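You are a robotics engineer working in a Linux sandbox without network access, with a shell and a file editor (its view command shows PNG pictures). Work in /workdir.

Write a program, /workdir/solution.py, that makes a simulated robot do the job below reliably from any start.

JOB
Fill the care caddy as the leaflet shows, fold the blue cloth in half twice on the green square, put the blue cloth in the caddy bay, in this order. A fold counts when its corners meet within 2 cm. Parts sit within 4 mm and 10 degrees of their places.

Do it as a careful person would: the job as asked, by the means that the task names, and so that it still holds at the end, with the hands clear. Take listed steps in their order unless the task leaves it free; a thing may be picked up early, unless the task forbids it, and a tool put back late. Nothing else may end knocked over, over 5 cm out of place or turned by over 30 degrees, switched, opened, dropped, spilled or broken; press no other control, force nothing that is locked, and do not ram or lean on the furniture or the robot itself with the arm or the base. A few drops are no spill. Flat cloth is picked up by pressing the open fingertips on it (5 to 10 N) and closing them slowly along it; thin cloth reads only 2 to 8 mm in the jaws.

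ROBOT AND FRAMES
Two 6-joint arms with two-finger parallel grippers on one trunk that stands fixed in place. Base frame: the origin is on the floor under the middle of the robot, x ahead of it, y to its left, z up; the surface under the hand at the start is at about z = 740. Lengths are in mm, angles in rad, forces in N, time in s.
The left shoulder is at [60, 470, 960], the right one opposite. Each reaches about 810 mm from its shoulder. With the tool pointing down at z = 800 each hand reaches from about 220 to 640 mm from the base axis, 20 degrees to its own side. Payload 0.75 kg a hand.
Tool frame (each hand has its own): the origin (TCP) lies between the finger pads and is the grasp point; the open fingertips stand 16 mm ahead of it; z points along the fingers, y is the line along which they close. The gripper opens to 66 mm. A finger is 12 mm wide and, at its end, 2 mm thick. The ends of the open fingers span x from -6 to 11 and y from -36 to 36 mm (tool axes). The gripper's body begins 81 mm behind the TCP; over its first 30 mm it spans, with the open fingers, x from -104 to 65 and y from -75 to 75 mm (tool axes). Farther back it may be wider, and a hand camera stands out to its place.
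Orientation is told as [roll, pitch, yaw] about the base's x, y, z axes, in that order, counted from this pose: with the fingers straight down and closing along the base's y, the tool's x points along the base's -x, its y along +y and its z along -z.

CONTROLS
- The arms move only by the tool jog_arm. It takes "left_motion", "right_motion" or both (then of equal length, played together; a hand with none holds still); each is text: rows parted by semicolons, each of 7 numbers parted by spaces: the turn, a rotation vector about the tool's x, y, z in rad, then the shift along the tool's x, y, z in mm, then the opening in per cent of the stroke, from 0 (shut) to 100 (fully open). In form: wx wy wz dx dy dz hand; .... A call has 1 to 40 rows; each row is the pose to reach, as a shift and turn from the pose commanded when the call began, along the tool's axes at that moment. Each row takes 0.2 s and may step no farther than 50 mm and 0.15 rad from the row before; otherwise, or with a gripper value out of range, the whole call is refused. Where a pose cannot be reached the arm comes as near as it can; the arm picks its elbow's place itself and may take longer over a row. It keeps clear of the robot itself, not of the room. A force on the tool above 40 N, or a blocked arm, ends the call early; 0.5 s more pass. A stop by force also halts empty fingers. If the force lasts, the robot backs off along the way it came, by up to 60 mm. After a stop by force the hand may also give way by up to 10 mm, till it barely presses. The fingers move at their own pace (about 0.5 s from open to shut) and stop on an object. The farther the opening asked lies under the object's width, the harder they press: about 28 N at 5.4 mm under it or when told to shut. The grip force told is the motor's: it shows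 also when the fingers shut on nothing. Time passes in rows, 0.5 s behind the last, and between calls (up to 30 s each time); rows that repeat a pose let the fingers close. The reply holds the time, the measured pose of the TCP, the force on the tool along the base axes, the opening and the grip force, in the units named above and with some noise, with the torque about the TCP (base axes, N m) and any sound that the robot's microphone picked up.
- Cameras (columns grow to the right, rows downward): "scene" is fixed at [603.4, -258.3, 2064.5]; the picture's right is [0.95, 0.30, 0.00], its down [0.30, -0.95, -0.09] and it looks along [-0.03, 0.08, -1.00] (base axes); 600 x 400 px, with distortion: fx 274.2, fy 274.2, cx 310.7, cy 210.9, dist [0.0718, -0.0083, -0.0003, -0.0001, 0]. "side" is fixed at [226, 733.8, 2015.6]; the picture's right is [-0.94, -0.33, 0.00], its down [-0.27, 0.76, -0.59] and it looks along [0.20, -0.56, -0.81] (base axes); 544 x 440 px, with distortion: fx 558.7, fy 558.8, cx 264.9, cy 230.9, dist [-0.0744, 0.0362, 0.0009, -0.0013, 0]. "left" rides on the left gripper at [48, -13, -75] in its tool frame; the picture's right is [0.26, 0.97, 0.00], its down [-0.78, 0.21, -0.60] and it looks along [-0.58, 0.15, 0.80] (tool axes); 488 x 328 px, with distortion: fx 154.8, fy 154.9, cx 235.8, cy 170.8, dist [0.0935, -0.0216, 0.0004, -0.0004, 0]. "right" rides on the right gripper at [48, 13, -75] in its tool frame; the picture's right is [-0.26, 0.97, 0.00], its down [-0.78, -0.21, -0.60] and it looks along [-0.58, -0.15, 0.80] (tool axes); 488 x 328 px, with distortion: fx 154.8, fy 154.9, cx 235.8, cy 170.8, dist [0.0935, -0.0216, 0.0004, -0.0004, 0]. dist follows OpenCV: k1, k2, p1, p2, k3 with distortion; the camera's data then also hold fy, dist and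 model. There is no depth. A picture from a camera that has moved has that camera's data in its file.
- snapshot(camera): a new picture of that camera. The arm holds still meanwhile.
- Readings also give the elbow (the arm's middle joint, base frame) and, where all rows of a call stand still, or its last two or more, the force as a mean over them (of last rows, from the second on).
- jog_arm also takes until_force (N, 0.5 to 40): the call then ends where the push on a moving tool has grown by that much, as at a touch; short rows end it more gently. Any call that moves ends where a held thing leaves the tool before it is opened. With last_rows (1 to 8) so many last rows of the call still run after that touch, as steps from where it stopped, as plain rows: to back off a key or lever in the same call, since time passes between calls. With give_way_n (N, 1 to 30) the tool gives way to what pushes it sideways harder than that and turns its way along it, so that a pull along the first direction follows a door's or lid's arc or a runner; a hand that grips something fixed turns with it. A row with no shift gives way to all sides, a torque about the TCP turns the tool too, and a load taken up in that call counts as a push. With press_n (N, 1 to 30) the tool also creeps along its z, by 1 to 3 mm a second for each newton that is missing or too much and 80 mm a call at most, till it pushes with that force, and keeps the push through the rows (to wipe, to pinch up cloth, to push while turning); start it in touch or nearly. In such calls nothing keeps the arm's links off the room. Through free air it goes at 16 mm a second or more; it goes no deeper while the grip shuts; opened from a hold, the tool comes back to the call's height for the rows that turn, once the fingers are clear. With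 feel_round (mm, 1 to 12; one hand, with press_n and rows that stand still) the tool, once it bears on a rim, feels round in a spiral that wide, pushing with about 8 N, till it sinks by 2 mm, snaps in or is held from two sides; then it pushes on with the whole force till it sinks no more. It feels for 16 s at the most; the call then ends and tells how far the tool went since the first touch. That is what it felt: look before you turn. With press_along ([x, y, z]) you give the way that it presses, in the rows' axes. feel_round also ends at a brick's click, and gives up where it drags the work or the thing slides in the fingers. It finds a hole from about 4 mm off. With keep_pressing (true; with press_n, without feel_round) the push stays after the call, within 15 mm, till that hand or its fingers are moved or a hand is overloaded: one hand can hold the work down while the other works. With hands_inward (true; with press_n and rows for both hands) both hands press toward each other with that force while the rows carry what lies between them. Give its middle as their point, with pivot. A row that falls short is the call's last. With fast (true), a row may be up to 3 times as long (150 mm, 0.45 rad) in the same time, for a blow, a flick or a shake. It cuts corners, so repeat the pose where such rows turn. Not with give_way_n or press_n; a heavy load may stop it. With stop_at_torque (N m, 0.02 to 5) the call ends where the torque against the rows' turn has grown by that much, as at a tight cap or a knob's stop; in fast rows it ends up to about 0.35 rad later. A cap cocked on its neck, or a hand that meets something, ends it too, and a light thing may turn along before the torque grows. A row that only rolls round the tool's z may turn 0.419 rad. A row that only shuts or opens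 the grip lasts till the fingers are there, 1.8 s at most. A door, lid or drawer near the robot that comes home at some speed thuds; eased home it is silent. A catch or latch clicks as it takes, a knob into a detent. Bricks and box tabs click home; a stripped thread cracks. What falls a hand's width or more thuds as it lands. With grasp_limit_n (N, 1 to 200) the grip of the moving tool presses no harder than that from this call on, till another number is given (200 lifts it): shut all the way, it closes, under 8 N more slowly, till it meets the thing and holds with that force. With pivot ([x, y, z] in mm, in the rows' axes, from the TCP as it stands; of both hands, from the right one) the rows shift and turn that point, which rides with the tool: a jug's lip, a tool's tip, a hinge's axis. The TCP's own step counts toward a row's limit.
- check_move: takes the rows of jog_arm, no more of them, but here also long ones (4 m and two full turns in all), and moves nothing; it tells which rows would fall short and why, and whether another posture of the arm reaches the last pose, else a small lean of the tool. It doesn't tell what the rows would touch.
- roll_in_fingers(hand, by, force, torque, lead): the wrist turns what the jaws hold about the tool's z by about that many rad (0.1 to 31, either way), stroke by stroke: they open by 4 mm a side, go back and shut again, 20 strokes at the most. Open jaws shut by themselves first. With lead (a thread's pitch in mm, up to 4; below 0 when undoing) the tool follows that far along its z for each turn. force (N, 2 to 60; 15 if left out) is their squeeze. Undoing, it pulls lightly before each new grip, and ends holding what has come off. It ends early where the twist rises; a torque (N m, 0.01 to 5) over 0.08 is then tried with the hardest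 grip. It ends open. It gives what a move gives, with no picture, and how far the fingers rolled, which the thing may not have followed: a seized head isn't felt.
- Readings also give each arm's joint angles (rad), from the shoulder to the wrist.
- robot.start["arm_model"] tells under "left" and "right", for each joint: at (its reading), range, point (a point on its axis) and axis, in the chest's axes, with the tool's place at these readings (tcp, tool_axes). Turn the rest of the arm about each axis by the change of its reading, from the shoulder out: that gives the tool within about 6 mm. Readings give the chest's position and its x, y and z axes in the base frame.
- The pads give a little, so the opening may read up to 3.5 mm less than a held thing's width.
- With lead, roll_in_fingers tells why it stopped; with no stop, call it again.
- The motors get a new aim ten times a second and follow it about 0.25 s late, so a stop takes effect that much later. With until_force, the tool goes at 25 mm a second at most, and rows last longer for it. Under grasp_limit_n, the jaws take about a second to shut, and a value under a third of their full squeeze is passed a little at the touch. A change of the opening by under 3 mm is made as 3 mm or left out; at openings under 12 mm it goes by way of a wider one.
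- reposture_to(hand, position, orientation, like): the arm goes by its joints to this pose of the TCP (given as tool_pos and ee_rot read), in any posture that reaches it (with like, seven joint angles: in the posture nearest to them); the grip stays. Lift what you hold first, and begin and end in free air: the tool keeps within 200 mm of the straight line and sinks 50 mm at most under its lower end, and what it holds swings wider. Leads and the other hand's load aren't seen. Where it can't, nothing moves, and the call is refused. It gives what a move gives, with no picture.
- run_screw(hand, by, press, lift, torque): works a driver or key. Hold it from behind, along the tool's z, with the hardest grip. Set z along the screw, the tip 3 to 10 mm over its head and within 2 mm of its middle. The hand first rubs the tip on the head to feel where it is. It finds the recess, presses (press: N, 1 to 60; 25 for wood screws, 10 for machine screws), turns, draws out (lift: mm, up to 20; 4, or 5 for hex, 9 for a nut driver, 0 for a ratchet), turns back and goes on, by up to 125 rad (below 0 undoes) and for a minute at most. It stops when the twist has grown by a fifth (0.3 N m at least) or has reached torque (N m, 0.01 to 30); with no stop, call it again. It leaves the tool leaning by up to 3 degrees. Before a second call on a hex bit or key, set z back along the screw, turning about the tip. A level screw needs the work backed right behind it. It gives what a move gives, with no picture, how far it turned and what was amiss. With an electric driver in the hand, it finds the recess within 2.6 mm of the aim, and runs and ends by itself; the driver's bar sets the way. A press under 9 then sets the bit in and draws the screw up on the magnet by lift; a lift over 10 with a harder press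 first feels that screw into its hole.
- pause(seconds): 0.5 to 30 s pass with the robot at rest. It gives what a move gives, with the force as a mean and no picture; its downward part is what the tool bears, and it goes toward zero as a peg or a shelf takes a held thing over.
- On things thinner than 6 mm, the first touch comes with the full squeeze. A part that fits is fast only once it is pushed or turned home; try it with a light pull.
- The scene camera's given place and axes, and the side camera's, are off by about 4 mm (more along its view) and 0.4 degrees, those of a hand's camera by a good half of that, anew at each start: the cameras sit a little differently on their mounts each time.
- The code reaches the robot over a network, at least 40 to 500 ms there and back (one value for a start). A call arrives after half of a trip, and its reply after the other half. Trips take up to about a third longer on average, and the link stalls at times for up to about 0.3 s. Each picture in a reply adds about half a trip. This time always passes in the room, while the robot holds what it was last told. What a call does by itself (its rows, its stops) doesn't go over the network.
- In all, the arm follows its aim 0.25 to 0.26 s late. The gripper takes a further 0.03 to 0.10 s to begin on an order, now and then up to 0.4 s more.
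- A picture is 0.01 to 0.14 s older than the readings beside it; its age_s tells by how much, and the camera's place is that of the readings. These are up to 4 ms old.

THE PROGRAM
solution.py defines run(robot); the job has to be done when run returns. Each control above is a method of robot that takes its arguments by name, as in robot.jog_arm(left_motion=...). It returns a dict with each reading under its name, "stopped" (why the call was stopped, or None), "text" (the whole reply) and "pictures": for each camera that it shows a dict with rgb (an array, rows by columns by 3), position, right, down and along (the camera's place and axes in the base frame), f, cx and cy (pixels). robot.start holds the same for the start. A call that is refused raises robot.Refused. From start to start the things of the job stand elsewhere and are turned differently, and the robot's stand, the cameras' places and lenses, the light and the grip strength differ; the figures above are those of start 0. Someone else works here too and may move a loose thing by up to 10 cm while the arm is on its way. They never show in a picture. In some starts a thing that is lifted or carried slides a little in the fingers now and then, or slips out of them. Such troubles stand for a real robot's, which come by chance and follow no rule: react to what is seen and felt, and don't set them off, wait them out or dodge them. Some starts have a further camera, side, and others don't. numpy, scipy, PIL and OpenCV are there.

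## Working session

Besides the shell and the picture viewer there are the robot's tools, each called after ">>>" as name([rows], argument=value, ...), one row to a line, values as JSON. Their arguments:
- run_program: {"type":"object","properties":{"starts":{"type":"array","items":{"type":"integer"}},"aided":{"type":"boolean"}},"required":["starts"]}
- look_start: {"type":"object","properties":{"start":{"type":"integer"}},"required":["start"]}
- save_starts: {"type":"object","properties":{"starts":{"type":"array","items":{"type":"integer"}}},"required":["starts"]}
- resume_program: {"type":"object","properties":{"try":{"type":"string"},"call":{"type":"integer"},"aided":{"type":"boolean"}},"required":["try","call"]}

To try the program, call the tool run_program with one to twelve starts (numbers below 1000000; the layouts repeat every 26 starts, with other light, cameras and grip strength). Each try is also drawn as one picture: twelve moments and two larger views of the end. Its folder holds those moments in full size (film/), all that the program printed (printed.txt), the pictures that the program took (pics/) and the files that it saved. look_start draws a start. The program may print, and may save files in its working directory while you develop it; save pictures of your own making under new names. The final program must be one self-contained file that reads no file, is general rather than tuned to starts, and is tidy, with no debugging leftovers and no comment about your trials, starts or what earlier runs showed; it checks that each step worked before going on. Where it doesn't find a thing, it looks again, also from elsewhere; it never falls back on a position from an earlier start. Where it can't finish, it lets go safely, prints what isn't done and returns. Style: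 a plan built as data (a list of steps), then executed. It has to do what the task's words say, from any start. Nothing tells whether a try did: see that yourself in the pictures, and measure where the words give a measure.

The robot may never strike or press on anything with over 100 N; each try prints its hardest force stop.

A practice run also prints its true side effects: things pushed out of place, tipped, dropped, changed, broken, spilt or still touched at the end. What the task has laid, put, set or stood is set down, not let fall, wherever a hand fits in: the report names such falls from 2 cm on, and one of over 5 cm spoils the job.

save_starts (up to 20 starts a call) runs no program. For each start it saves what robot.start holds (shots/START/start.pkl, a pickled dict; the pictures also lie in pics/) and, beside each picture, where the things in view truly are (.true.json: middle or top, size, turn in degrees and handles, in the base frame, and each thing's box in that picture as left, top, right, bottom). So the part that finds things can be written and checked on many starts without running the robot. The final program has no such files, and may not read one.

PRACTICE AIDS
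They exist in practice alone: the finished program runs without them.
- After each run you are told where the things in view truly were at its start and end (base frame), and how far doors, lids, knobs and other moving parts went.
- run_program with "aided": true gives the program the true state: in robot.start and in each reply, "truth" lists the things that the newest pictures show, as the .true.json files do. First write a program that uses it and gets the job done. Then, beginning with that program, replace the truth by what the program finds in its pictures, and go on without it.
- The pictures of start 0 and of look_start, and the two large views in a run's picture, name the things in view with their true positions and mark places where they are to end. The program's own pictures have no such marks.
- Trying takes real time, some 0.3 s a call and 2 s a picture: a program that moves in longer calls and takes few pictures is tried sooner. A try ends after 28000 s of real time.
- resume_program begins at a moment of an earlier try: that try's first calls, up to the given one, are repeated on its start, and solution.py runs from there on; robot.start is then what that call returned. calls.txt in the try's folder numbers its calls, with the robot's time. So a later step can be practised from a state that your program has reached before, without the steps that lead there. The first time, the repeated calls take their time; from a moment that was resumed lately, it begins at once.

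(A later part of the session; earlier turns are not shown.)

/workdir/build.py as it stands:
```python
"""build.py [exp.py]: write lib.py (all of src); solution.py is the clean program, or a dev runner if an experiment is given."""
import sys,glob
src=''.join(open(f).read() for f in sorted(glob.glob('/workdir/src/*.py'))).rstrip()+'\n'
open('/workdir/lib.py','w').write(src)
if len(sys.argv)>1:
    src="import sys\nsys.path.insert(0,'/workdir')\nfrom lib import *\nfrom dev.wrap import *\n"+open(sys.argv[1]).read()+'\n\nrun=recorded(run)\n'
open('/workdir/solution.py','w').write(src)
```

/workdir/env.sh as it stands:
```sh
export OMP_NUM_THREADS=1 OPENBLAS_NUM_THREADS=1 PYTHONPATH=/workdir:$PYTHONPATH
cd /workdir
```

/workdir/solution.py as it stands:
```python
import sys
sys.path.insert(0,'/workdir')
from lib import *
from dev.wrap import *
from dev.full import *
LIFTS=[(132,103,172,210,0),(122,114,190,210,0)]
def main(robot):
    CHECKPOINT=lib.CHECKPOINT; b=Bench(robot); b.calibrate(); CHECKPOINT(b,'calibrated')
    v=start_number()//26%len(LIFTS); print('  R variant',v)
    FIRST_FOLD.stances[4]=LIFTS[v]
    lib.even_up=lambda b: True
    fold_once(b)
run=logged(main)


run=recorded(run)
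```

```bash
cd /workdir && ls && cat exp/c4.py && cat src/75_cloth_moves.py src/80_folding.py src/90_plan.py
```

```text
__pycache__
build.py
dev
env.sh
exp
lib.py
model16.pkl
model2.pkl
mont.py
old
pics
runs
shots
sim
solution.py
src
start0
summ.py
t.py
t1.log
v
from dev.full import *
LIFTS=[(132,103,172,210,0),(122,114,190,210,0)]
def main(robot):
    CHECKPOINT=lib.CHECKPOINT; b=Bench(robot); b.calibrate(); CHECKPOINT(b,'calibrated')
    v=start_number()//26%len(LIFTS); print('  R variant',v)
    FIRST_FOLD.stances[4]=LIFTS[v]
    lib.even_up=lambda b: True
    fold_once(b)
run=logged(main)
# ---------------------------------------------------------------- taking hold of the cloth
# A stance is x, y, z of the fingertips, the bearing of the line on which they close, and by how much
# the tool's back leans towards that bearing (degrees).

TIP = np.array([2.0, 0.0, FINGERTIP])
PINCH_FORCE, SLIDE_FORCE = 7, 5


def stance_pose(stance, flipped):
    x, y, z, closing, lean = stance
    axes = turn(level(closing + 90) * np.radians(lean)) @ tool_pose((0, 0, 0), closing + 90, 0, 180 * flipped)[:3, :3]
    return pose([x, y, z] - axes @ TIP, axes)


def way_through(stances, flipped):
    """The tool's poses, from 0 to 1, on straight lines from stance to stance."""
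    stances = np.array(stances)
    marks = np.cumsum([0] + [max(norm(step[:3]), 1.5 * norm(step[3:]), 1) for step in np.diff(stances, axis=0)])
    return lambda share: stance_pose([np.interp(share * marks[-1], marks, column) for column in stances.T], flipped)


def better_flip(arm, stances):
    """Which way round the hand goes through these stances with more room in its joints."""
    def room(flipped):
        tools = list(map(way_through(stances, flipped), np.linspace(0, 1, 41)))
        joints = np.array([arm.joints_for(tool) for tool in tools])
        return min(*map(arm.slack, tools), 30) - np.abs(joints[:, 5]).max() - 1000 * (np.abs(np.diff(joints, axis=0)).max() > 1.2)
    return max((False, True), key=room)


def downward(tool):
    return list(-tool[2, :3].round(4))


def hover(bench, arm, tool, opening, height=50.0):
    """Bring the hand over a pose, high enough on its way to clear the cloth."""
    bench.use(arm)
    arm.opening = opening
    travel(arm, shifted(tool, height * UP), bench.blocks() + [Block(bench.square, (SQUARE_HALF, SQUARE_HALF, 36))])


def bear_down(arm, tool, force, **options):
    """From just above, set the open fingertips on the cloth and press."""
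    arm.line(tool, 90)
    arm.settle(tool, TIP, (2.5, 0.45), 3)
    arm.set_opening(arm.opening, 8, press_n=force, **options)


def release(arm):
    arm.set_opening(30)
    arm.line(shifted(arm.tool, -60 * arm.tool[:3, 2]), 80)


@dataclass
class Stroke:
    """How a corner is pinched and carried; its stances are told in the frame of the place that it goes to."""
    closing: float                # the direction from the outer finger to the inner one
    fingers: tuple                # how far inside the corner they are set down
    tilt: float                   # lowers the outer finger, so that it meets the table
    stances: list
    looks: tuple = ()             # the stances at which that place is sighted anew
    speed: float = 110.0

    def placed(self, corner, frame):
        """Its stances in the base frame, beginning with the one in which the corner is pinched."""
        inward = frame[:3, :3] @ level(self.closing)
        stances = [np.r_[on_table(corner + self.fingers[1] * inward, 3), bearing(inward), -self.tilt]]
        for *point, closing, lean in self.stances:
            closing = wound_near(bearing(frame[:3, :3] @ level(closing)), stances[-1][3])
            stances.append(np.r_[apply(frame, point), closing, lean])
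        return stances

    def pinch_pose(self, corner, closing, flipped):
        middle = on_table(corner + np.mean(self.fingers) * level(closing), 8 + self.tilt)
        return stance_pose(np.r_[middle, closing, -self.tilt], flipped)


def carry_corner(bench, stroke, corner, frame, track=None, sight=None):
    """Pinch a corner and carry it through a stroke. False if the pinch caught nothing.

    The inner finger pins the cloth while the outer one sweeps the corner up against it. sight(picture) tells the
    corner's place from close by, and track(picture) the frame of the place it goes to, which slides a little.
    """
    arm, stances = bench.right, stroke.placed(corner, frame)
    flipped, closing, opening = better_flip(arm, stances), stances[0][3], stroke.fingers[1] - stroke.fingers[0]
    hover(bench, arm, stroke.pinch_pose(corner, closing, flipped), opening)
    if sight:
        corner = sight(arm.look())
    bear_down(arm, stroke.pinch_pose(corner, closing, flipped), PINCH_FORCE)
    shares, pressed = np.arange(1, 11) / 10, arm.command
    arm.jog([arm.backward(shifted(pressed, level(closing) * 0.575 * opening * min(share + 0.1, 1))) for share in shares],
            opening * (1 - shares), press_n=PINCH_FORCE)
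    caught = arm.width > 0.8
    print("   pinch width", arm.width)
    leg, stops = [np.r_[apply(arm.tool, TIP), stances[0][3:]]], [0, *stroke.looks, len(stroke.stances)]
    for first, last in zip(stops, stops[1:]) if caught else ():
        if first:
            stances = stroke.placed(corner, track(arm.look()))
        leg = [leg[-1], *stances[min(first + 1, last):last + 1]]
        way = way_through(leg, flipped)
        if first < last and not arm.free_move(lambda share: arm.joints_for(way(share)), stroke.speed):
            break
        if last == len(stroke.stances):
            arm.settle(way(1), TIP, (2, 3), 2)
    release(arm)
    return caught


def slide_poses(arm, start, end, twist, height, blocks):
    """The most upright poses in which two level fingertips press at start and, turned by twist, at end."""
    for lean, swing in itertools.product(range(0, 55, 3), (0, -20, 20, -40, 40, -65, 65, -90, 90)):
        heading = arm.heading_to((start + end) / 2) + swing
        tools = [tool_pose(on_table(point, height), heading + share * twist, lean) @ pose(-TIP)
                 for point, share in ((start, -0.5), (end, 0.5))]
        if all(arm.slack(shifted(tool, -10 * UP)) > 3 and clearance(apply(tool, hand_points(60)), blocks) > 8 for tool in tools):
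            return lean, tools
    return None


def slide(bench, arm, first, last):
    """Press the open fingertips on the cloth at one pose and push it along to another."""
    hover(bench, arm, first, 60)
    bear_down(arm, first, SLIDE_FORCE, press_along=downward(first))
    arm.line(at_height(last, arm.tool[2, 3]), 60, press_n=SLIDE_FORCE, press_along=downward(last))
    arm.lift(arm.tool[2, 3] + 50, 100)


def slide_upright(bench, start, end, closing, twist):
    stances = [np.r_[on_table(start, 9), closing, 0], np.r_[on_table(end, 9), closing + twist, 0]]
    flipped = better_flip(bench.right, stances)
    slide(bench, bench.right, *(stance_pose(stance, flipped) for stance in stances))


# ---------------------------------------------------------------- folding the cloth and stowing it

# The left far corner is drawn across the cloth, which turns the right one over too; then it is lifted
# again to let the flap fall smooth, and laid on the left near corner.
FIRST_FOLD = Stroke(135, (-10, 34), 2, [(137, 171, 50, 155, 0), (-30, 168, 84, 165, 0), (-8, 102, 122, 190, 0),
                                        (-4, 20, 24, 220, 0), (122, 119, 169, 210, 0), (35, 42, 80, 220, 0),
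                                        (17, 29, 42, 222, 8), (14, 20, 14, 225, 25)], (5, 6, 7, 8), 151)
SECOND_FOLD = Stroke(135, (-16, 44), 4, [(210, 60, 90, 145, 0), (130, 110, 100, 165, 0), (50, 100, 80, 195, 0),
                                         (35, 50, 60, 215, 0), (22, 22, 22, 225, 15)], (4, 5))
AIMS = np.array([(5, 5), (2, 1)])  # where the upper corners should lie on the lower ones; the second fold draws them out a little
CLOSE_ENOUGH = 17.5               # the gap up to which they are left as they are
MEETING = 20.0                    # the gap up to which a fold counts


def overview(bench, arm, target, height=TRAVEL + 75):
    return bench.view(arm, on_table(target), 5, height=height, sight=(0.2, 0, -1), gazes=(8,))


def peek(bench, frame):
    """A close picture of a corner, taken from outside along its diagonal."""
    inward = unit(frame[:3, 0] + frame[:3, 1])
    for distance in (70, 55, 40, 25, 10):
        tool = tool_pose(on_table(frame[:3, 3] - distance * inward, 28 + FINGERTIP), bearing(inward), 0, 10)
        if clearance(apply(tool, HAND_POINTS), ROBOT_BLOCKS) > -10:
            break
    with contextlib.suppress(Trouble):
        hover(bench, bench.right, tool, STROKE, 0)
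    return bench.right.look()


def folding_place(bench):
    """The place on the green square where the right arm reaches all corners of the open cloth."""
    x, y = bench.square[:2, 3]
    x = max(x - 142, 475)
    return on_table([x, min(y + 130, bench.right.shoulder[1] - 3 * (x - 475))])


def see_open_cloth(bench):
    """Find the open cloth, looking first where it was last; tells how well its least clear corner shows."""
    def look_at(spot):
        return open_cloth([picture for ahead in (-60, 10) for picture in
                           overview(bench, bench.right, on_table(spot) + (ahead, 0, 0), TRAVEL + 150)], grid)

    x, y = bench.square[:2, 3]
    grid = table_grid((x - 420, x + 340), (y - 340, y + 680), 4.0, TABLE)
    spots = [(x - 50, y + 350), folding_place(bench), (x, y - 120), (x + 90, y + 100)]
    for spot in [bench.cloth.middle, *spots] if bench.cloth else spots:
        cloth, share = look_at(spot)
        if cloth and norm(cloth.middle - on_table(spot)) > 50:
            cloth, share = look_at(cloth.middle)
        if cloth:
            bench.cloth = cloth
            NOTE(bench, "open %.2f" % share)
            return share
    raise Trouble("the open cloth is not to be seen")


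def spread_on_square(bench):
    """Slide the open cloth to its place on the green square."""
    goal = folding_place(bench)
    for _ in range(6):
        see_open_cloth(bench)
        middle, yaw = bench.cloth.middle, bearing(np.sum(bench.cloth.upper - bench.cloth.lower, 0))
        way = goal - middle
        in_reach = norm((bench.cloth.upper[LEFT] - bench.right.shoulder)[:2]) < 592
        if abs(way[0]) < 12 and abs(way[1]) < 25 and abs(yaw) < 6 and in_reach:
            return
        lead = yaw + 90 * round((bearing(way if norm(way) > 12 else level(-90)) - yaw) / 90)
        slide_upright(bench, middle + 100 * level(lead), goal + 100 * level(lead - yaw), lead + 90, -yaw)
        bench.cloth = Cloth(bench.cloth.lower + way, bench.cloth.upper + way)
    raise Trouble("the cloth does not slide to its place on the green square")


def carry_on(bench, stroke, side, sight=None):
    """Carry an upper corner onto its lower one, following that as it slides, but not where it is drawn along."""
    cloth, sightings = bench.cloth, []

    def track(picture):
        frame = cloth.frame(side)
        tip = outermost(picture, frame)
        if tip is not None:
            cloth.lower[1 - side] += 0.7 * frame[:3, 1] * ((tip - frame[:3, 3]) @ frame[:3, 1])
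            cloth.lower[side] = tip
            sightings.append(tip)
            cloth.doubts = np.roll([3.0, 7.0], side)
        NOTE(bench, "track %d" % (tip is not None), side, frame)
        drawn = max((sightings[0] - sightings[-1]) @ frame[:3, 0] - 2, 0) if sightings else 0
        return cloth.frame(side) @ pose([min(1.2 * drawn, 18), -min(0.5 * drawn, 7), 0])

    cloth.doubts = (9.0, 9.0)
    return carry_corner(bench, stroke, cloth.upper[side], cloth.frame(side), track, sight)


def see_strip(bench, handled=None):
    """Find the four corners of the cloth that is folded once; tells whether its crease is straight."""
    cloth, choices = bench.cloth, {}
    middle = apply(cloth.frame(RIGHT), [CLOTH / 4, CLOTH / 2, 0])
    depths, centre = crease_of(cloth_points(overview(bench, bench.right, middle), middle, 220, 8), cloth.frame(RIGHT))
    for side in (LEFT, RIGHT):
        picture = peek(bench, cloth.frame(side))
        choices[side] = corner_choices(picture, cloth.frame(side), 12 if side == handled else 30)
    bench.cloth = folded_strip(cloth, (choices[LEFT], choices[RIGHT]), depths, centre)
    bench.cloth.tip = outermost(picture, bench.cloth.frame(RIGHT))
    NOTE(bench, "strip", depths)
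    return depths.min() > 105 and depths.max() < 170


def misfit(cloth, side):
    """How far an upper corner is from where it should lie, towards the crease and towards the other side."""
    return cloth.gap(side) - AIMS[side]


def correction(cloth, side):
    """The stroke that takes an upper corner beyond its place, as it springs back, and then onto it."""
    miss = misfit(cloth, side)
    end = AIMS[side] + 19 + np.clip(0.35 * miss, -7, 4 * (side == RIGHT))
    beyond = end - np.clip(0.7 * miss, 0, 12) * (miss[0] > 0)
    height = 55 if miss[0] > 14 else 22
    stances = [(*(end + 0.7 * miss + 4), height, 45, 0), (*beyond, 0.5 * height + 7, 45, -12), (*end, 14, 45, -25)]
    return Stroke(45, (-10, 34), 2 if min(cloth.gap(side)) < -15 else 0.7, stances, (1, 2, 3) if miss[0] > 0 else ())


def even_up(bench):
    """Move the upper corners until they lie on the lower ones; tells whether they then meet."""
    for _ in range(4):
        left, right = map(bench.cloth.gap, (LEFT, RIGHT))
        misses = norm(left), norm(right) - 2.5 * (min(right) > 0)
        side = int(np.argmax(misses))
        if misses[side] < CLOSE_ENOUGH:
            break
        print("  R fix", "AB"[side], np.round(correction(bench.cloth, side).stances[1][:3]))
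        carry_on(bench, correction(bench.cloth, side), side)
        bench.cloth.skew += 3.5 if side == LEFT else -4.5
        see_strip(bench, side)
        keep_on_square(bench)
    return max(norm(bench.cloth.gap(LEFT)), norm(bench.cloth.gap(RIGHT))) < MEETING


def keep_on_square(bench):
    """Slide the strip back if it has come too near to the square's near or left edge."""
    cloth = bench.cloth
    corners = np.vstack([cloth.lower, cloth.upper]) - bench.square[:3, 3]
    over = np.array([-SQUARE_HALF - corners[:, 0].min(), corners[:, 1].max() - SQUARE_HALF, 0])
    if over[:2].max() > -5:
        start, shift = apply(cloth.frame(RIGHT), [80, CLOTH / 2, 0]), np.maximum(over + 25, 0) * [1, -1, 0]
        slide_upright(bench, start, start + shift, bearing(cloth.frame(RIGHT)[:3, 1]), 0)
        cloth.lower, cloth.doubts = cloth.lower + shift, (8.0, 8.0)
        print("  R slid", shift)
        see_strip(bench)


def fold_once(bench):
    """Fold the far half of the cloth onto the near half."""
    def far_corner(picture):
        guess = pose(bench.cloth.upper[LEFT], bench.cloth.frame(LEFT)[:3, :3] * [-1, 1, 1])
        seen, share = fit_corner(guess, [picture], 70, 4)
        print("   far corner %.2f" % share, (seen - guess)[:3, 3])
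        if share < 0.3:
            raise Trouble("the cloth's corner is not where it was")
        return seen[:3, 3]

    for _ in range(3):
        spread_on_square(bench)
        if carry_on(bench, FIRST_FOLD, LEFT, far_corner):
            break
    else:
        raise Trouble("the fingers do not catch the cloth's corner")
    straight = see_strip(bench)
    CHECKPOINT(bench, "one")
    if not even_up(bench):
        print("the corners of the first fold do not meet")


def see_stack(bench, arm, around, diagonal, height=8.0):
    stack = Stack.of(cloth_points(overview(bench, arm, around), around, 220, height), diagonal)
    print("   stack", stack.frame[:2, 3], "%.0f" % bearing(stack.frame[:3, 0]), stack.sides, "%.2f" % stack.fullness)
    NOTE(bench, "stack")
    return stack


def fold_again(bench):
    """Fold the left half of the strip onto the right half."""
    def track(picture):
        tip = None if cloth.tip is None else outermost(picture, pose(cloth.tip, place[:3, :3]))
        if tip is not None:
            place[:2, 3] += (tip - cloth.tip)[:2]
            cloth.tip = tip
        NOTE(bench, "place %d" % (tip is not None), place)
        return place

    for _ in range(3):
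        cloth = bench.cloth
        ends = (cloth.lower + cloth.upper) / 2
        along = flat(ends[LEFT] - ends[RIGHT])
        place = pose(on_table(ends[RIGHT]), np.c_[along, np.cross(along, UP), UP])
        if carry_corner(bench, SECOND_FOLD, ends[LEFT], place, track):
            break
        see_strip(bench)
    bench.stack = see_stack(bench, bench.right, apply(place, [70, 70, 0]), bearing(along) - 45)
    if not bench.stack.tidy:
        raise Trouble("the second fold did not come out square")


def bay_frame(bench):
    """The middle of the bay, at the table's height; its x is the diagonal along which the cloth comes in."""
    return flat_pose(*apply(bench.caddy, BAY_CENTRE)[:2], np.radians(bearing(bench.caddy[:3, 0]) + 45))


def drag_stroke(bench):
    """The stroke that draws the stack by its folded corner over the bay's wall, as far in as the arm reaches."""
    arm, stack, bay = bench.right, bench.stack, bay_frame(bench)
    back = bearing(bay[:3, 0]) + 180

    def lean_for(point):
        leans = range(12, 41, 2)
        return next((lean for lean in leans if arm.slack(stance_pose([*apply(bay, point), back, lean], False)) > 3), None)

    end = next(reach for reach in range(55, -200, -5) if lean_for((reach, 0, 20)))
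    start, closing = apply(inverse(bay), stack.folded_corner), bearing(-stack.frame[:3, 0]) - back + 180
    points = [(-250, -46, 45), (-190, -21, 53), (min(end - 45, -40), 0, 53), (end - 20, 0, 41), (end, 0, 20)]
    leans = np.maximum.accumulate([lean_for(point) or 40 for point in points])
    lifted = (*(start + 20 * level(closing) + 45 * UP), closing, 0)
    return Stroke(closing, (-15, 47), 6, [lifted] + [(*point, 180, lean) for point, lean in zip(points, leans)], speed=90)


def stow(bench):
    """Draw the folded cloth into the bay and slide it to the middle."""
    bay = bay_frame(bench)
    diagonal = bearing(bay[:3, 0])
    for _ in range(3):
        if carry_corner(bench, drag_stroke(bench), bench.stack.folded_corner, bay):
            break
        bench.stack = see_stack(bench, bench.right, bench.stack.frame[:3, 3], bearing(bench.stack.frame[:3, 0]))
    CHECKPOINT(bench, "dragged")
    arm = bench.right
    for _ in range(5):
        stack = see_stack(bench, arm, bay[:3, 3], diagonal, 14)
        way, twist = (bay - stack.frame)[:3, 3], diagonal - bearing(stack.frame[:3, 0])
        if np.abs(way @ bench.caddy[:3, :2]).max() < 10 and abs(twist) < 9:
            return
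        lead = min(10 + norm(way) / 2, 40)
        ways = {arm: slide_poses(arm, apply(stack.frame, [lead, 0, 0]), apply(bay, [lead, 0, 0]), twist, 30, bench.blocks())
                for arm in bench.arms}
        if not any(ways.values()):
            break
        arm = min(filter(ways.get, ways), key=lambda option: ways[option][0] + 15 * (option is not arm))
        print("   shove", arm.name, ways[arm][0], way, twist)
        slide(bench, arm, *ways[arm][1])
    raise Trouble("the cloth does not lie in the middle of the bay")


def NOTE(*args):
    pass


def CHECKPOINT(*args):
    pass


# ---------------------------------------------------------------- the plan

def uncover(bench):
    """Slide the cloth off what it may hide, once nothing stands on it or in its way."""
    for _ in range(8):
        see_open_cloth(bench)
        cloth = bench.cloth
        room = [Block(flat_pose(*(cloth.middle + share * (folding_place(bench) - cloth.middle))[:2],
                                (1 - share) * np.radians(bearing(cloth.frame(LEFT)[:3, 0]))), (CLOTH / 2, CLOTH / 2, 200))
                for share in np.linspace(0, 1, 5)]
        hindrances = [part for part in bench.loose() if part.pose is not None and clearance(part.middle(), room) < part.radius + 12]
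        if not hindrances:
            return spread_on_square(bench)
        move = next(filter(None, (move_aside(bench, part, room) for part in hindrances)), None)
        if move is None:
            break
        try:
            make_move(bench, move)
        except Trouble as trouble:
            print(f"looking again, since {trouble}")
            bench.survey(move.part)
    raise Trouble("the cloth cannot be cleared")


def bring_home(bench, name):
    """Bring one part to its place in the caddy."""
    part = bench.parts[name]
    for _ in range(9):
        try:
            if part.pose is None:
                bench.survey(part)
                REPORT(bench)
            if part.pose is None and bench.cloth is None:
                uncover(bench)
                continue
            if part.pose is None:
                raise Trouble(f"the {name} is not to be seen")
            move = next_move(bench, part)
            print("  move", move.part.name, move.arm.name, "cost %.0f" % move.cost, move.goal[:3, 3], "tilt %.0f" % np.degrees(np.arccos(min(1, -move.place[2, 2]))))
            make_move(bench, move)
            if part.home:
                return
        except Trouble as trouble:
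            print(f"looking again, since {trouble}")
            part.pose = None
    raise Trouble(f"the {name} could not be brought to its place")


PLAN = [
    ("find the caddy and the green square", Bench.calibrate, ()),
    ("put the grease tub in its pocket", bring_home, ("tub",)),
    ("press the lid on the tub", bring_home, ("lid",)),
    ("put the oil bottle in its pocket", bring_home, ("bottle",)),
    ("press the cap on the bottle", bring_home, ("cap",)),
    ("put the red brush in the red ring", bring_home, ("red",)),
    ("put the yellow brush in the yellow ring", bring_home, ("yellow",)),
    ("put the purple brush in the purple ring", bring_home, ("purple",)),
    ("fold the cloth in half on the green square", fold_once, ()),
    ("fold the cloth in half again", fold_again, ()),
    ("put the cloth in the bay", stow, ()),
]


def withdraw(bench):
    """Open the hands and take them clear."""
    for arm in bench.arms:
        if arm.opening < 30:
            arm.set_opening(STROKE, 2)
        if arm is bench.busy:
            park(arm)


def run(robot):
    bench = Bench(robot)
    for index, (words, step, arguments) in enumerate(PLAN):
        try:
            step(bench, *arguments)
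        except (Trouble, robot.Refused) as trouble:
            print(f"Stopped, since {trouble}. Not done:", "; ".join(words for words, _, _ in PLAN[index:]))
            break
        print("done:", words)
        CHECKPOINT(bench, words)
    withdraw(bench)
```

```bash
cd /workdir && . ./env.sh && sed -i 's/^LIFTS=.*/LIFTS=[(118,132,160,210,0),(112,122,148,210,0)]/' exp/c4.py && python build.py exp/c4.py && cat dev/first.py && python -m dev.first '105_*' | tail -15
```

```text
from dev.full import *
import sys,re
def first(pattern):
    rows=[]
    for run in sorted(glob.glob('/workdir/runs/'+pattern)):
        run=run.split('/')[-1]; txt=open(f'/workdir/runs/{run}/full.txt').read(); m=re.search(r'== checkpoint (\d+) one',txt)
        if not m: print(run,'no fold',txt[-300:]); continue
        shots,order=looks(run); n=int(m.group(1)); k=len(re.findall('r track',txt[:m.start()]))
        ck=pickle.load(open(f'/workdir/runs/{run}/ck_{n:04d}.pkl','rb')); b=ck[1][0]; off=(b.square[:3,3]-ck[2]['green square']['top'])*[1,1,0]
        sel=[s for s in shots if s[0]<=n][-4-k:-2]; C=[(np.array(s[2]['own_corners'])+off)[order] for s in sel]
        v=re.search(r'variant (\d+)',txt); s=re.search(r'strip true (.*?) err .* top (\d+) .* yaw (\S+)',txt)
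        rows.append((v.group(1) if v else '',run[9:],'tip',js(apply(inverse(sel[1][1].tool),C[1][2])[[0,2]]),'D',js((C[1]-C[0])[0,:2]),'B5',js((C[1][3]-C[1][1])),'D end',js((C[-1]-C[1])[0,:2]),s.group(1),'top',s.group(2),'yaw',s.group(3)))
    for r in sorted(rows): print(*r)
if __name__=='__main__': first(sys.argv[1])
0 209 tip [1,7] D [11,7] B5 [0,20,4] D end [-17,1] A [21,6] B [0,18] seen [24,5] [1,15] top 24 yaw 4
0 213 tip [-2,4] D [17,11] B5 [-15,15,30] D end [-9,1] A [15,-3] B [-24,13] seen [11,3] [-24,14] top 38 yaw -2
0 215 tip [-6,-1] D [21,14] B5 [-19,14,29] D end [-1,0] A [21,2] B [-28,15] seen [11,11] [-29,16] top 29 yaw -4
0 216 tip [3,6] D [10,7] B5 [2,18,2] D end [-19,0] A [20,7] B [1,15] seen [23,8] [0,16] top 22 yaw 3
0 226 tip [4,-4] D [21,13] B5 [2,22,2] D end [-35,2] A [22,7] B [1,20] seen [18,7] [2,19] top 26 yaw 7
0 232 tip [1,-5] D [29,17] B5 [3,29,1] D end [-33,1] A [21,9] B [0,27] seen [19,7] [3,26] top 31 yaw 5
1 183 tip [-5,1] D [24,23] B5 [-11,7,21] D end [-29,-1] A [43,-7] B [-13,24] seen [39,-6] [-13,26] top 37 yaw 7
1 187 tip [-8,2] D [23,11] B5 [-6,66,6] D end [-9,6] A [12,24] B [-14,65] seen [10,25] [-6,64] top 55 yaw -5
1 189 tip [-2,2] D [20,10] B5 [-16,20,17] D end [-24,4] A [35,8] B [-18,40] seen [1,-3] [-16,39] top 41 yaw 3
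1 190 tip [4,6] D [14,11] B5 [2,21,1] D end [-23,3] A [21,12] B [1,21] seen [24,9] [3,21] top 29 yaw 2
1 200 tip [-7,2] D [24,18] B5 [-7,46,12] D end [-6,4] A [11,4] B [-14,42] seen [12,8] [-11,43] top 35 yaw -3
1 206 tip [5,-7] D [29,17] B5 [2,24,1] D end [-48,-1] A [21,6] B [1,23] seen [16,4] [3,21] top 29 yaw 9
```

```bash
cd /workdir && cat src/55_bench.py src/60_handling.py src/65_filling.py
```

```text
# ---------------------------------------------------------------- what is known about the bench

SEATS = {"lid": ("tub", 40.0), "cap": ("bottle", 70.0)}      # what they go on, and the height of their foot on it
LEAST_SCORE = {"cap": 0.68, "tub": 0.33, "bottle": 0.36}     # the agreement from which a part counts as found


class Bench:
    """The arms and the things on the table, as last seen."""

    def __init__(self, robot):
        self.robot = robot
        self.left, self.right = self.arms = Arm(robot, "left"), Arm(robot, "right")
        self.parts = make_parts()
        self.caddy = self.square = self.leaflet = self.cloth = self.stack = self.busy = None

    def calibrate(self):
        calibration = calibrate(self.robot, self.left, self.right)
        self.caddy, self.square = calibration.caddy, calibration.square
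        self.leaflet = leaflet_block(self.caddy)

    def use(self, arm):
        """Give the table to this arm."""
        if self.busy not in (None, arm):
            park(self.busy)
        self.busy = arm

    def goal(self, part):
        """The pose in which the leaflet shows the part."""
        if part.name in SEATS:
            seat, height = SEATS[part.name]
            return pose(apply(self.parts[seat].pose, height * UP))
        return self.caddy @ pose([*HOLES[part.name][:2], FLOOR - DECK])

    def sight_caddy(self, picture):
        """The caddy's pose as this picture shows it; what is in the caddy is kept in step with it."""
        seen, share = fit(caddy_edges, self.caddy, [picture], (3, 3, 2, 0.3, 0.3, 0.7), (5, 3.5, 2.5, 1.5))
        print("   caddy %.2f" % share, (seen - self.caddy)[:3, 3], np.degrees(turn_vector(seen @ inverse(self.caddy))))
        if share < 0.25:
            return self.caddy
        change = flat_pose(*seen[:2, 3], np.radians(bearing(seen[:3, 0])), DECK) @ inverse(self.caddy)
        self.caddy = change @ self.caddy
        for part in self.parts.values():
            part.pose = change @ part.pose if part.home else part.pose
        return seen

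    def loose(self):
        return [part for part in self.parts.values() if not part.home]

    def fixtures(self):
        return ROBOT_BLOCKS + [self.leaflet, Block(self.caddy @ pose(-10 * UP), (*CADDY_HALF, 10))]

    def blocks(self, *without):
        return self.fixtures() + [block for part in self.parts.values()
                                  if part.pose is not None and part not in without for block in part.blocks()]

    def grid(self):
        """Where loose parts are looked for."""
        x, y = self.caddy[:2, 3]
        return table_grid((x - 252, x + 130), (y - 560, y + 190), 3, TABLE)

    def view(self, arm, target, opening=STROKE, **options):
        """A picture of the target, if this arm can get one."""
        tool = best_view(arm, target, self.fixtures(), **options)
        if tool is None:
            return []
        self.use(arm)
        rise(arm)
        arm.opening = opening
        arm.swing(tool)
        return [arm.look()]

    def find(self, part, pictures):
        """The part's pose on the table, if these pictures show it where nothing else is."""
        others = [block for other in self.parts.values() if other is not part and other.home for block in other.blocks()]
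        for score, frame in search(part, pictures, self.grid()):
            if score > LEAST_SCORE.get(part.name, 0.5) and clearance(part.middle(frame), self.fixtures() + others) > 0:
                return frame
        return None

    def survey(self, wanted):
        """Find the loose parts anew; look on from elsewhere while the wanted one does not show."""
        rounds = (((-150, -340), (-150, -220), (-150, -100), (-150, 10), (-150, 110)),
                  ((-60, -430), (-70, -280), (-80, -140), (-190, -40), (-190, 70)))
        pictures = []
        for part in self.loose():
            part.pose = None
        for spots, height, lean in zip(rounds, (TRAVEL + 85, TRAVEL + 20), (0.3, 0.1)):
            for x, y in spots:
                spot = apply(self.caddy, [x, y, TABLE - DECK])
                pictures += self.view(self.right if spot[1] < -30 else self.left, spot,
                                      height=height, sight=(lean, 0, -1), gazes=(8,))
            for part in self.loose():
                part.pose = self.find(part, pictures)
            if wanted.pose is not None:
                break
        for part in self.loose():
            if part.pose is not None and not part.upright:
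                self.orient(part, pictures)

    def orient(self, part, pictures):
        """Make sure which end of a lying part is which, from views along its axis if need be."""
        for arm, end in itertools.product(sorted(self.arms, key=lambda arm: arm.sign * part.pose[1, 3]), (-1, 1)):
            if abs(right_way_round(part, part.pose, pictures)) > 0.6:
                break
            sight = end * part.pose[:3, 2] * (1.1 if part.name == "cap" else 0.3) - UP
            pictures = pictures + self.view(arm, part.middle(), height=TRAVEL - 20, sight=sight, gazes=(5, 20, 35))
            part.pose, _ = fit(part.edges, part.pose, pictures[-1:], resting_spread(part.pose, 3), (4, 2.5, 1.5))
        if right_way_round(part, part.pose, pictures) < 0:
            part.pose = end_for_end(part, part.pose)


# ---------------------------------------------------------------- choosing how to hold a part

TILTS = [sign * tilt for tilt in (0, 10, 20, 30, 40, 50, 57, 65, 75, 90, 105, 120) for sign in (1, -1)][1:]
PICK_GAPS, RELEASE_GAP = (6.5, 14.0), 4.5         # between each opened finger and a part
EASY = 75.0                       # the cost up to which no better way is looked for


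def hand_points(opening):
    return np.vstack([HAND_POINTS, finger_points(opening)])


def held_at(part, frame):
    """The point of the tool that goes on the part's axis: near the fingertips for what is low."""
    return np.array([2.5, 0, 12.0 if part.middle(frame)[2] < TABLE + 21 else 0.0])


def holds(arm, part, frame, point, blocks, tilts=TILTS, gaps=(RELEASE_GAP,)):
    """For each tilt against its axis, the best way to hold the part at this pose: cost, tool pose and opening."""
    best, hands = {}, {opening: hand_points(opening) for opening in np.minimum(2 * (part.radius + np.array(gaps)), STROKE)}
    blocks = [block for block in blocks if block.distance(frame[:3, 3]) < 300]
    down = bearing(frame[:3, :3].T @ -UP)
    for tilt in tilts:
        for heading in range(0, 360, 12) if frame[2, 2] > 0.8 else [down + 180 * (tilt < 0)]:
            tool = frame @ tool_pose(UP * part.grip, heading, tilt) @ pose(-point)
            if tool[2, 2] > -0.2 or arm.slack(tool) < 0 or arm.slack(shifted(tool, 90 * UP)) < -6:
                continue
            body = apply(tool, HAND_POINTS)
            if body[:, 2].min() < TABLE + 10 or clearance(body, part.blocks(frame)) < 3:
                continue
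            joints = np.abs(arm.joints_for(tool))
            strain = np.degrees(np.arccos(min(-tool[2, 2], 1))) / 3 + 100 / (arm.slack(tool) + 8) + 3 * joints[3] + 2 * joints[5]
            strain += 8 * part.mishaps.count((arm, tilt))
            if part.name in RING_COLOURS:        # seen from nearly along its axis, a brush's bristles hide its handle
                eye = apply(inverse(frame) @ tool, arm.mount[:3, 3]) - UP * part.grip
                strain += 2 * max(24 - np.degrees(np.arccos(unit(eye)[2])), 0)
            for opening, points in hands.items():
                points = apply(tool, points)
                room = clearance(points, blocks)
                if room > 4 and points[:, 2].min() > TABLE - 1:
                    way = strain + 100 / room + 60 / (opening - 2 * part.radius + 3), tool, opening
                    best[tilt] = min(best.get(tilt, way), way, key=lambda option: option[0])
    return best


@dataclass
class Move:
    """A way for one arm to take a part to a pose."""
    cost: float
    arm: Arm
    part: Part
    goal: np.ndarray
    pick: np.ndarray
    place: np.ndarray
    opening: float
    tilt: float


def cheapest(moves):
    return min(filter(None, moves), key=lambda move: move.cost, default=None)


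def joined(arm, part, goal, picks, places):
    return cheapest(Move(cost + places[tilt][0], arm, part, goal, pick, places[tilt][1], opening, tilt)
                    for tilt, (cost, pick, opening) in picks.items() if tilt in places)


def moves_to(arms, part, goals, blocks):
    """The best move of the part to each of these poses that one of the arms can take it to."""
    point = held_at(part, part.pose)
    picks = {arm: holds(arm, part, part.pose, point, blocks, gaps=PICK_GAPS) for arm in arms}
    for goal in goals if any(picks.values()) else ():
        move = cheapest(joined(arm, part, goal, picks[arm], holds(arm, part, goal, point, blocks, list(picks[arm])))
                        for arm in arms if picks[arm])
        if move:
            yield move


def resting_poses(bench, part, blocks, near_y):
    """Poses of the part on the free table before the caddy, those with most room and near that y first."""
    spots = apply(bench.caddy, table_grid((-210, -134), (-420, 141), 15, TABLE - DECK).reshape(-1, 3))
    room = np.min([block.distance(spots + 30 * UP) for block in blocks], 0)
    chosen = []
    for k in np.argsort(0.3 * np.abs(spots[:, 1] - near_y) + 0.1 * spots[:, 0] - np.minimum(room, 90)):
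        if room[k] > part.radius + 18 and len(chosen) < 8 and all(norm(spots[k] - spot) > 40 for spot in chosen):
            chosen.append(spots[k])
            lying = [] if part.upright else [lying_pose(part, heading) for heading in range(0, 360, 45)]
            for frame in [np.eye(4)] + lying:
                frame = shifted(frame, spots[k] - apply(frame, UP * part.height / 2) * [1, 1, 0])
                if clearance(apply(frame, np.linspace(0, part.height, 6)[:, None] * UP), blocks) > part.radius + 10:
                    yield frame


def way_home(bench, part, blocks):
    """The move that takes the part home, or to where the left arm can take it home from."""
    left, goal, places = bench.left, bench.goal(part), {}
    best = next(moves_to([left], part, [goal], blocks), None)
    if best and best.cost < EASY:
        return best
    for count, move in enumerate(moves_to(bench.arms, part, resting_poses(bench, part, blocks, 10), blocks)):
        point = held_at(part, move.goal)
        if point[2] not in places:
            places[point[2]] = holds(left, part, goal, point, blocks)
        picks = holds(left, part, move.goal, point, blocks, list(places[point[2]]), gaps=PICK_GAPS)
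        onward = joined(left, part, goal, picks, places[point[2]])
        if onward:
            move.cost = 25 + (move.cost + onward.cost) / 2
            best = cheapest([best, move])
        if best and best.cost < EASY + count / 2:
            break
    return best


def move_aside(bench, part, keep_off):
    """A move of the part to a free place outside these blocks."""
    blocks = bench.blocks(part)
    for near_y in (bench.caddy[1, 3] + 90, part.pose[1, 3]):
        move = next(moves_to(bench.arms, part, resting_poses(bench, part, blocks + keep_off, near_y), blocks), None)
        if move:
            return move
    return None


def next_move(bench, part):
    """The next move on the part's way home; that may be to set aside a part that is in the hand's way."""
    others = sorted((other for other in bench.loose() if other is not part and other.pose is not None),
                    key=lambda other: norm(other.middle() - part.middle()))
    for count in range(min(len(others), 3) + 1):
        for hindrances in itertools.combinations(others, count):
            move = way_home(bench, part, bench.blocks(part, *hindrances))
            if move and not hindrances:
                return move
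            for other in hindrances if move else ():
                aside = move_aside(bench, other, [Block(pose(part.middle(frame)), (85, 200), round=True)
                                                  for frame in (part.pose, move.goal)])
                if aside:
                    return aside
    raise Trouble(f"there is no way to take hold of the {part.name}")


# ---------------------------------------------------------------- moving parts

def travel(arm, tool, blocks, load=np.zeros((0, 3)), speed=200):
    """Go to a pose: straight up, across at the least height that is clear of the blocks, and straight down."""
    points, start = np.vstack([hand_points(max(arm.opening, arm.width)), load]), arm.tool
    for height in np.arange(max(min(start[2, 3], TRAVEL), tool[2, 3]), TRAVEL + 160, 12):
        way = arm.arc(at_height(start, max(height, start[2, 3])), at_height(tool, height))
        swept = np.array([apply(arm.true_pose(way(s)), points) for s in np.linspace(0, 1, 25)])
        if swept[..., 2].min() > TABLE + 25 and clearance(swept, blocks) > 24:
            break
    else:
        height = max(start[2, 3], tool[2, 3], TRAVEL + 40)
    arrived = height < start[2, 3] + 2 or arm.lift(height, 0.6 * speed)
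    arrived = arrived and arm.swing(at_height(tool, height), speed)
    if not (arrived and (height < tool[2, 3] + 2 or arm.lift(tool[2, 3], 0.6 * speed))):
        raise Trouble(f"the {arm.name} arm was stopped: {arm.reply['stopped'] or 'out of reach'}")


def refit(part, frame, picture, spread, axes=np.eye(3)):
    """The part's pose near this one in a close picture, and how well the picture agrees with it."""
    best, best_score = frame, 0.0
    for reaches in ((8, 5, 3, 2, 1.5), (22, 15, 10, 7, 5, 3, 2, 1.5)):
        seen, _ = fit(part.edges, frame, [picture], spread, reaches, axes)
        score = agreement(part, seen, [picture])
        if best_score < 0.4 and score > best_score + 0.1:
            best, best_score = seen, score
    print("   refit %s %.2f" % (part.name, best_score))
    return best, best_score


def pick(bench, move):
    """Take the part as planned, after a look from above and one between the fingers; returns its pose in the tool."""
    arm, part, tool = move.arm, move.part, move.pick
    bench.use(arm)
    top = TABLE + (part.height if part.upright else 2 * part.radius)
    rise_by = max(top + 30 - apply(tool, FINGERTIP * UP)[2], 60)
    eye = (apply(tool, arm.mount[:3, 3]) - part.middle()) * [1, 1, 0]
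    back = unit(eye) * max(-0.5 * rise_by * unit(eye) @ tool[:3, 2], 55 - norm(eye), 0) * (top > TABLE + 60)
    arm.opening = move.opening
    travel(arm, shifted(tool, rise_by * UP + back), bench.blocks())
    for spread in (7.0, 2.5):
        picture = arm.look()
        seen, score = refit(part, part.pose, picture, resting_spread(part.pose, spread))
        if score < 0.4 or norm(part.middle(seen) - part.middle()) > 2 * spread:
            raise Trouble(f"the {part.name} is not where it was")
        if not part.upright and right_way_round(part, seen, [picture]) < -0.4:
            raise Trouble(f"the {part.name} lies the other way round")
        tool, part.pose = carried(tool, part.pose, seen, part.grip * UP), seen
        if spread > 5:
            if norm(back) > 8:
                arm.swing(shifted(tool, rise_by * UP), 100)
            arm.line(shifted(tool, 10 * UP), 80)
    arm.settle(tool, FINGERTIP * UP, (2.0, 2.0), tries=3)
    arm.lower(shifted(tool, UP), FINGERTIP * UP, (1.0, 2.0), step=5)
    held = inverse(arm.tool) @ part.pose
    print("   before closing", (arm.tool - tool)[:3, 3])
    arm.set_opening(0)
    print("   width", arm.width)
    if not holding(arm, part):
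        arm.set_opening(move.opening)
        raise Trouble(f"the fingers did not close on the {part.name}")
    axis = held[:3, 2] * [1, 0, 1]
    return carried(held, held, pose(part.middle(held) * [1, 0, 1] - part.grip * unit(axis),
                                    np.c_[np.zeros((3, 2)), unit(axis)]))


def holding(arm, part):
    return arm.opening == 0 and 2 * part.radius - 6 < arm.width < 2 * part.radius + 3


def in_hand(part, held, picture):
    """The held part's pose in the tool as the picture shows it, even if it has slid or turned between the fingers."""
    axes, expected = picture.tool[:3, :3], picture.tool @ held
    seen, score = refit(part, expected, picture, (1.5, 0.3, 0.7, 0.5, 3, 0.5), axes)
    for slide in (0, 5, 10) if score < 0.55 else ():
        other, better = refit(part, shifted(expected, -slide * UP), picture, (4, 0.3, 5, 0.5, 12, 0.5), axes)
        if better > score + 0.12:
            seen, score = other, better - 0.11
    print("   in hand", (inverse(picture.tool) @ seen - held)[:3, 3], np.degrees(turn_vector(inverse(picture.tool) @ seen @ inverse(held))))
    return inverse(picture.tool) @ seen if score > 0.3 else held


def carry(bench, arm, part, held, tool):
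    """Take the held part through the air to this pose of the tool."""
    load = apply(held, np.vstack([part.radius * circle(8) + height * UP for height in np.linspace(0, part.height, 5)]))
    travel(arm, tool, bench.blocks(part), load, 160)
    arm.settle(tool, held[:3, 3], (2.5, 2.0), tries=2)
    if not holding(arm, part):
        raise Trouble(f"the {part.name} slipped out of the fingers")


def let_go(arm, part):
    arm.snapped = False
    arm.line(arm.tool, 50)
    arm.set_opening(2 * (part.radius + RELEASE_GAP), 2)
    arm.lift(arm.tool[2, 3] + 35, 70)


def set_down(bench, arm, part, held, tool, goal):
    """Set the held part down on the table, holding it much as at that pose of the tool."""
    carry(bench, arm, part, held, shifted(carried(tool, tool @ held, goal), 16 * UP))
    held = in_hand(part, held, arm.look())
    arm.lower(shifted(carried(tool, tool @ held, goal), -12 * UP), held[:3, 3], (3.0, 2.0))
    let_go(arm, part)
    part.pose, score = refit(part, goal, arm.look(), resting_spread(goal, 5))
    DEBUG(bench, arm, part, None, goal)
    if score < 0.4:
        raise Trouble(f"the {part.name} is not where it was set down")


def insert(bench, move, held):
    """Lower the held part into its pocket, or press it on until it snaps; try anew where it meets the rim."""
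    arm, part, pushed = move.arm, move.part, move.part.name in SEATS
    depth = bench.parts[SEATS[part.name][0]].height - SEATS[part.name][1] if pushed else DECK - FLOOR
    carry(bench, arm, part, held, shifted(carried(move.place, move.place @ held, move.goal), (depth + 14) * UP))
    for attempt in range(7):
        picture = arm.look()
        held = in_hand(part, held, picture)
        goal = bench.sight_caddy(picture) @ inverse(bench.caddy) @ bench.goal(part)
        tool, foot, allowed = carried(move.place, move.place @ held, goal), held[:3, 3], (0.6, 2.0)

        def short():
            return (arm.tool @ held - goal)[2, 3]

        arm.lower(shifted(tool, (depth + 5) * UP), foot, allowed)
        print("   settled", arm.settle(tool, foot, allowed, tries=4), (arm.tool @ held - goal)[:3, 3])
        arm.lower(shifted(tool, -12 * UP), foot, allowed)
        print("   lowered", (arm.tool @ held - goal)[:3, 3], arm.force)
        if attempt >= 4 and short() > 0.65 * depth:
            arm.set_opening(0, 2, press_n=5, feel_round=4, press_along=list(-arm.tool[2, :3].round(4)))
            print("FELT", (arm.tool @ held - goal)[:3, 3], arm.force)
        if pushed and (short() < 0.65 * depth or attempt >= 2):
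            arm.lower(shifted(tool, -12 * UP), foot, allowed, push=17 + 2 * attempt)
            print("   pushed", (arm.tool @ held - goal)[:3, 3], arm.force)
        if not holding(arm, part):
            raise Trouble(f"the {part.name} slipped out of the fingers")
        if arm.snapped or (short() < depth / 2 and (not pushed or attempt >= 3)):
            break
        print("RETRY", part.name, (arm.tool @ held - goal)[:3, 3])
        DEBUG(bench, arm, part, held, goal)
        arm.lift(tool[2, 3] + depth + 16, 60)
    else:
        raise Trouble(f"the {part.name} does not go into its place")
    let_go(arm, part)
    part.pose, part.home = bench.goal(part), True
    seen, score = refit(part, part.pose, arm.look(), (2, 2, 2, 2, 2, 0))
    print("   seen", (seen - goal)[:3, 3], np.degrees(np.arccos(min(seen[2, 2], 1))))
    DEBUG(bench, arm, part, None, goal)


def make_move(bench, move):
    """Carry out a move; if it fails with the part still in hand, put that back where it was."""
    arm, part = move.arm, move.part
    part.mishaps.append((arm, move.tilt))
    held = pick(bench, move)
    origin, tool = part.pose, arm.tool
    try:
        if norm(move.goal - bench.goal(part)) < 1:
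            insert(bench, move, held)
        else:
            set_down(bench, arm, part, held, move.place, move.goal)
    except Trouble:
        if holding(arm, part):
            set_down(bench, arm, part, held, tool, origin)
        raise
    part.mishaps.pop()


def DEBUG(*args):
    pass


def REPORT(*args):
    pass
```

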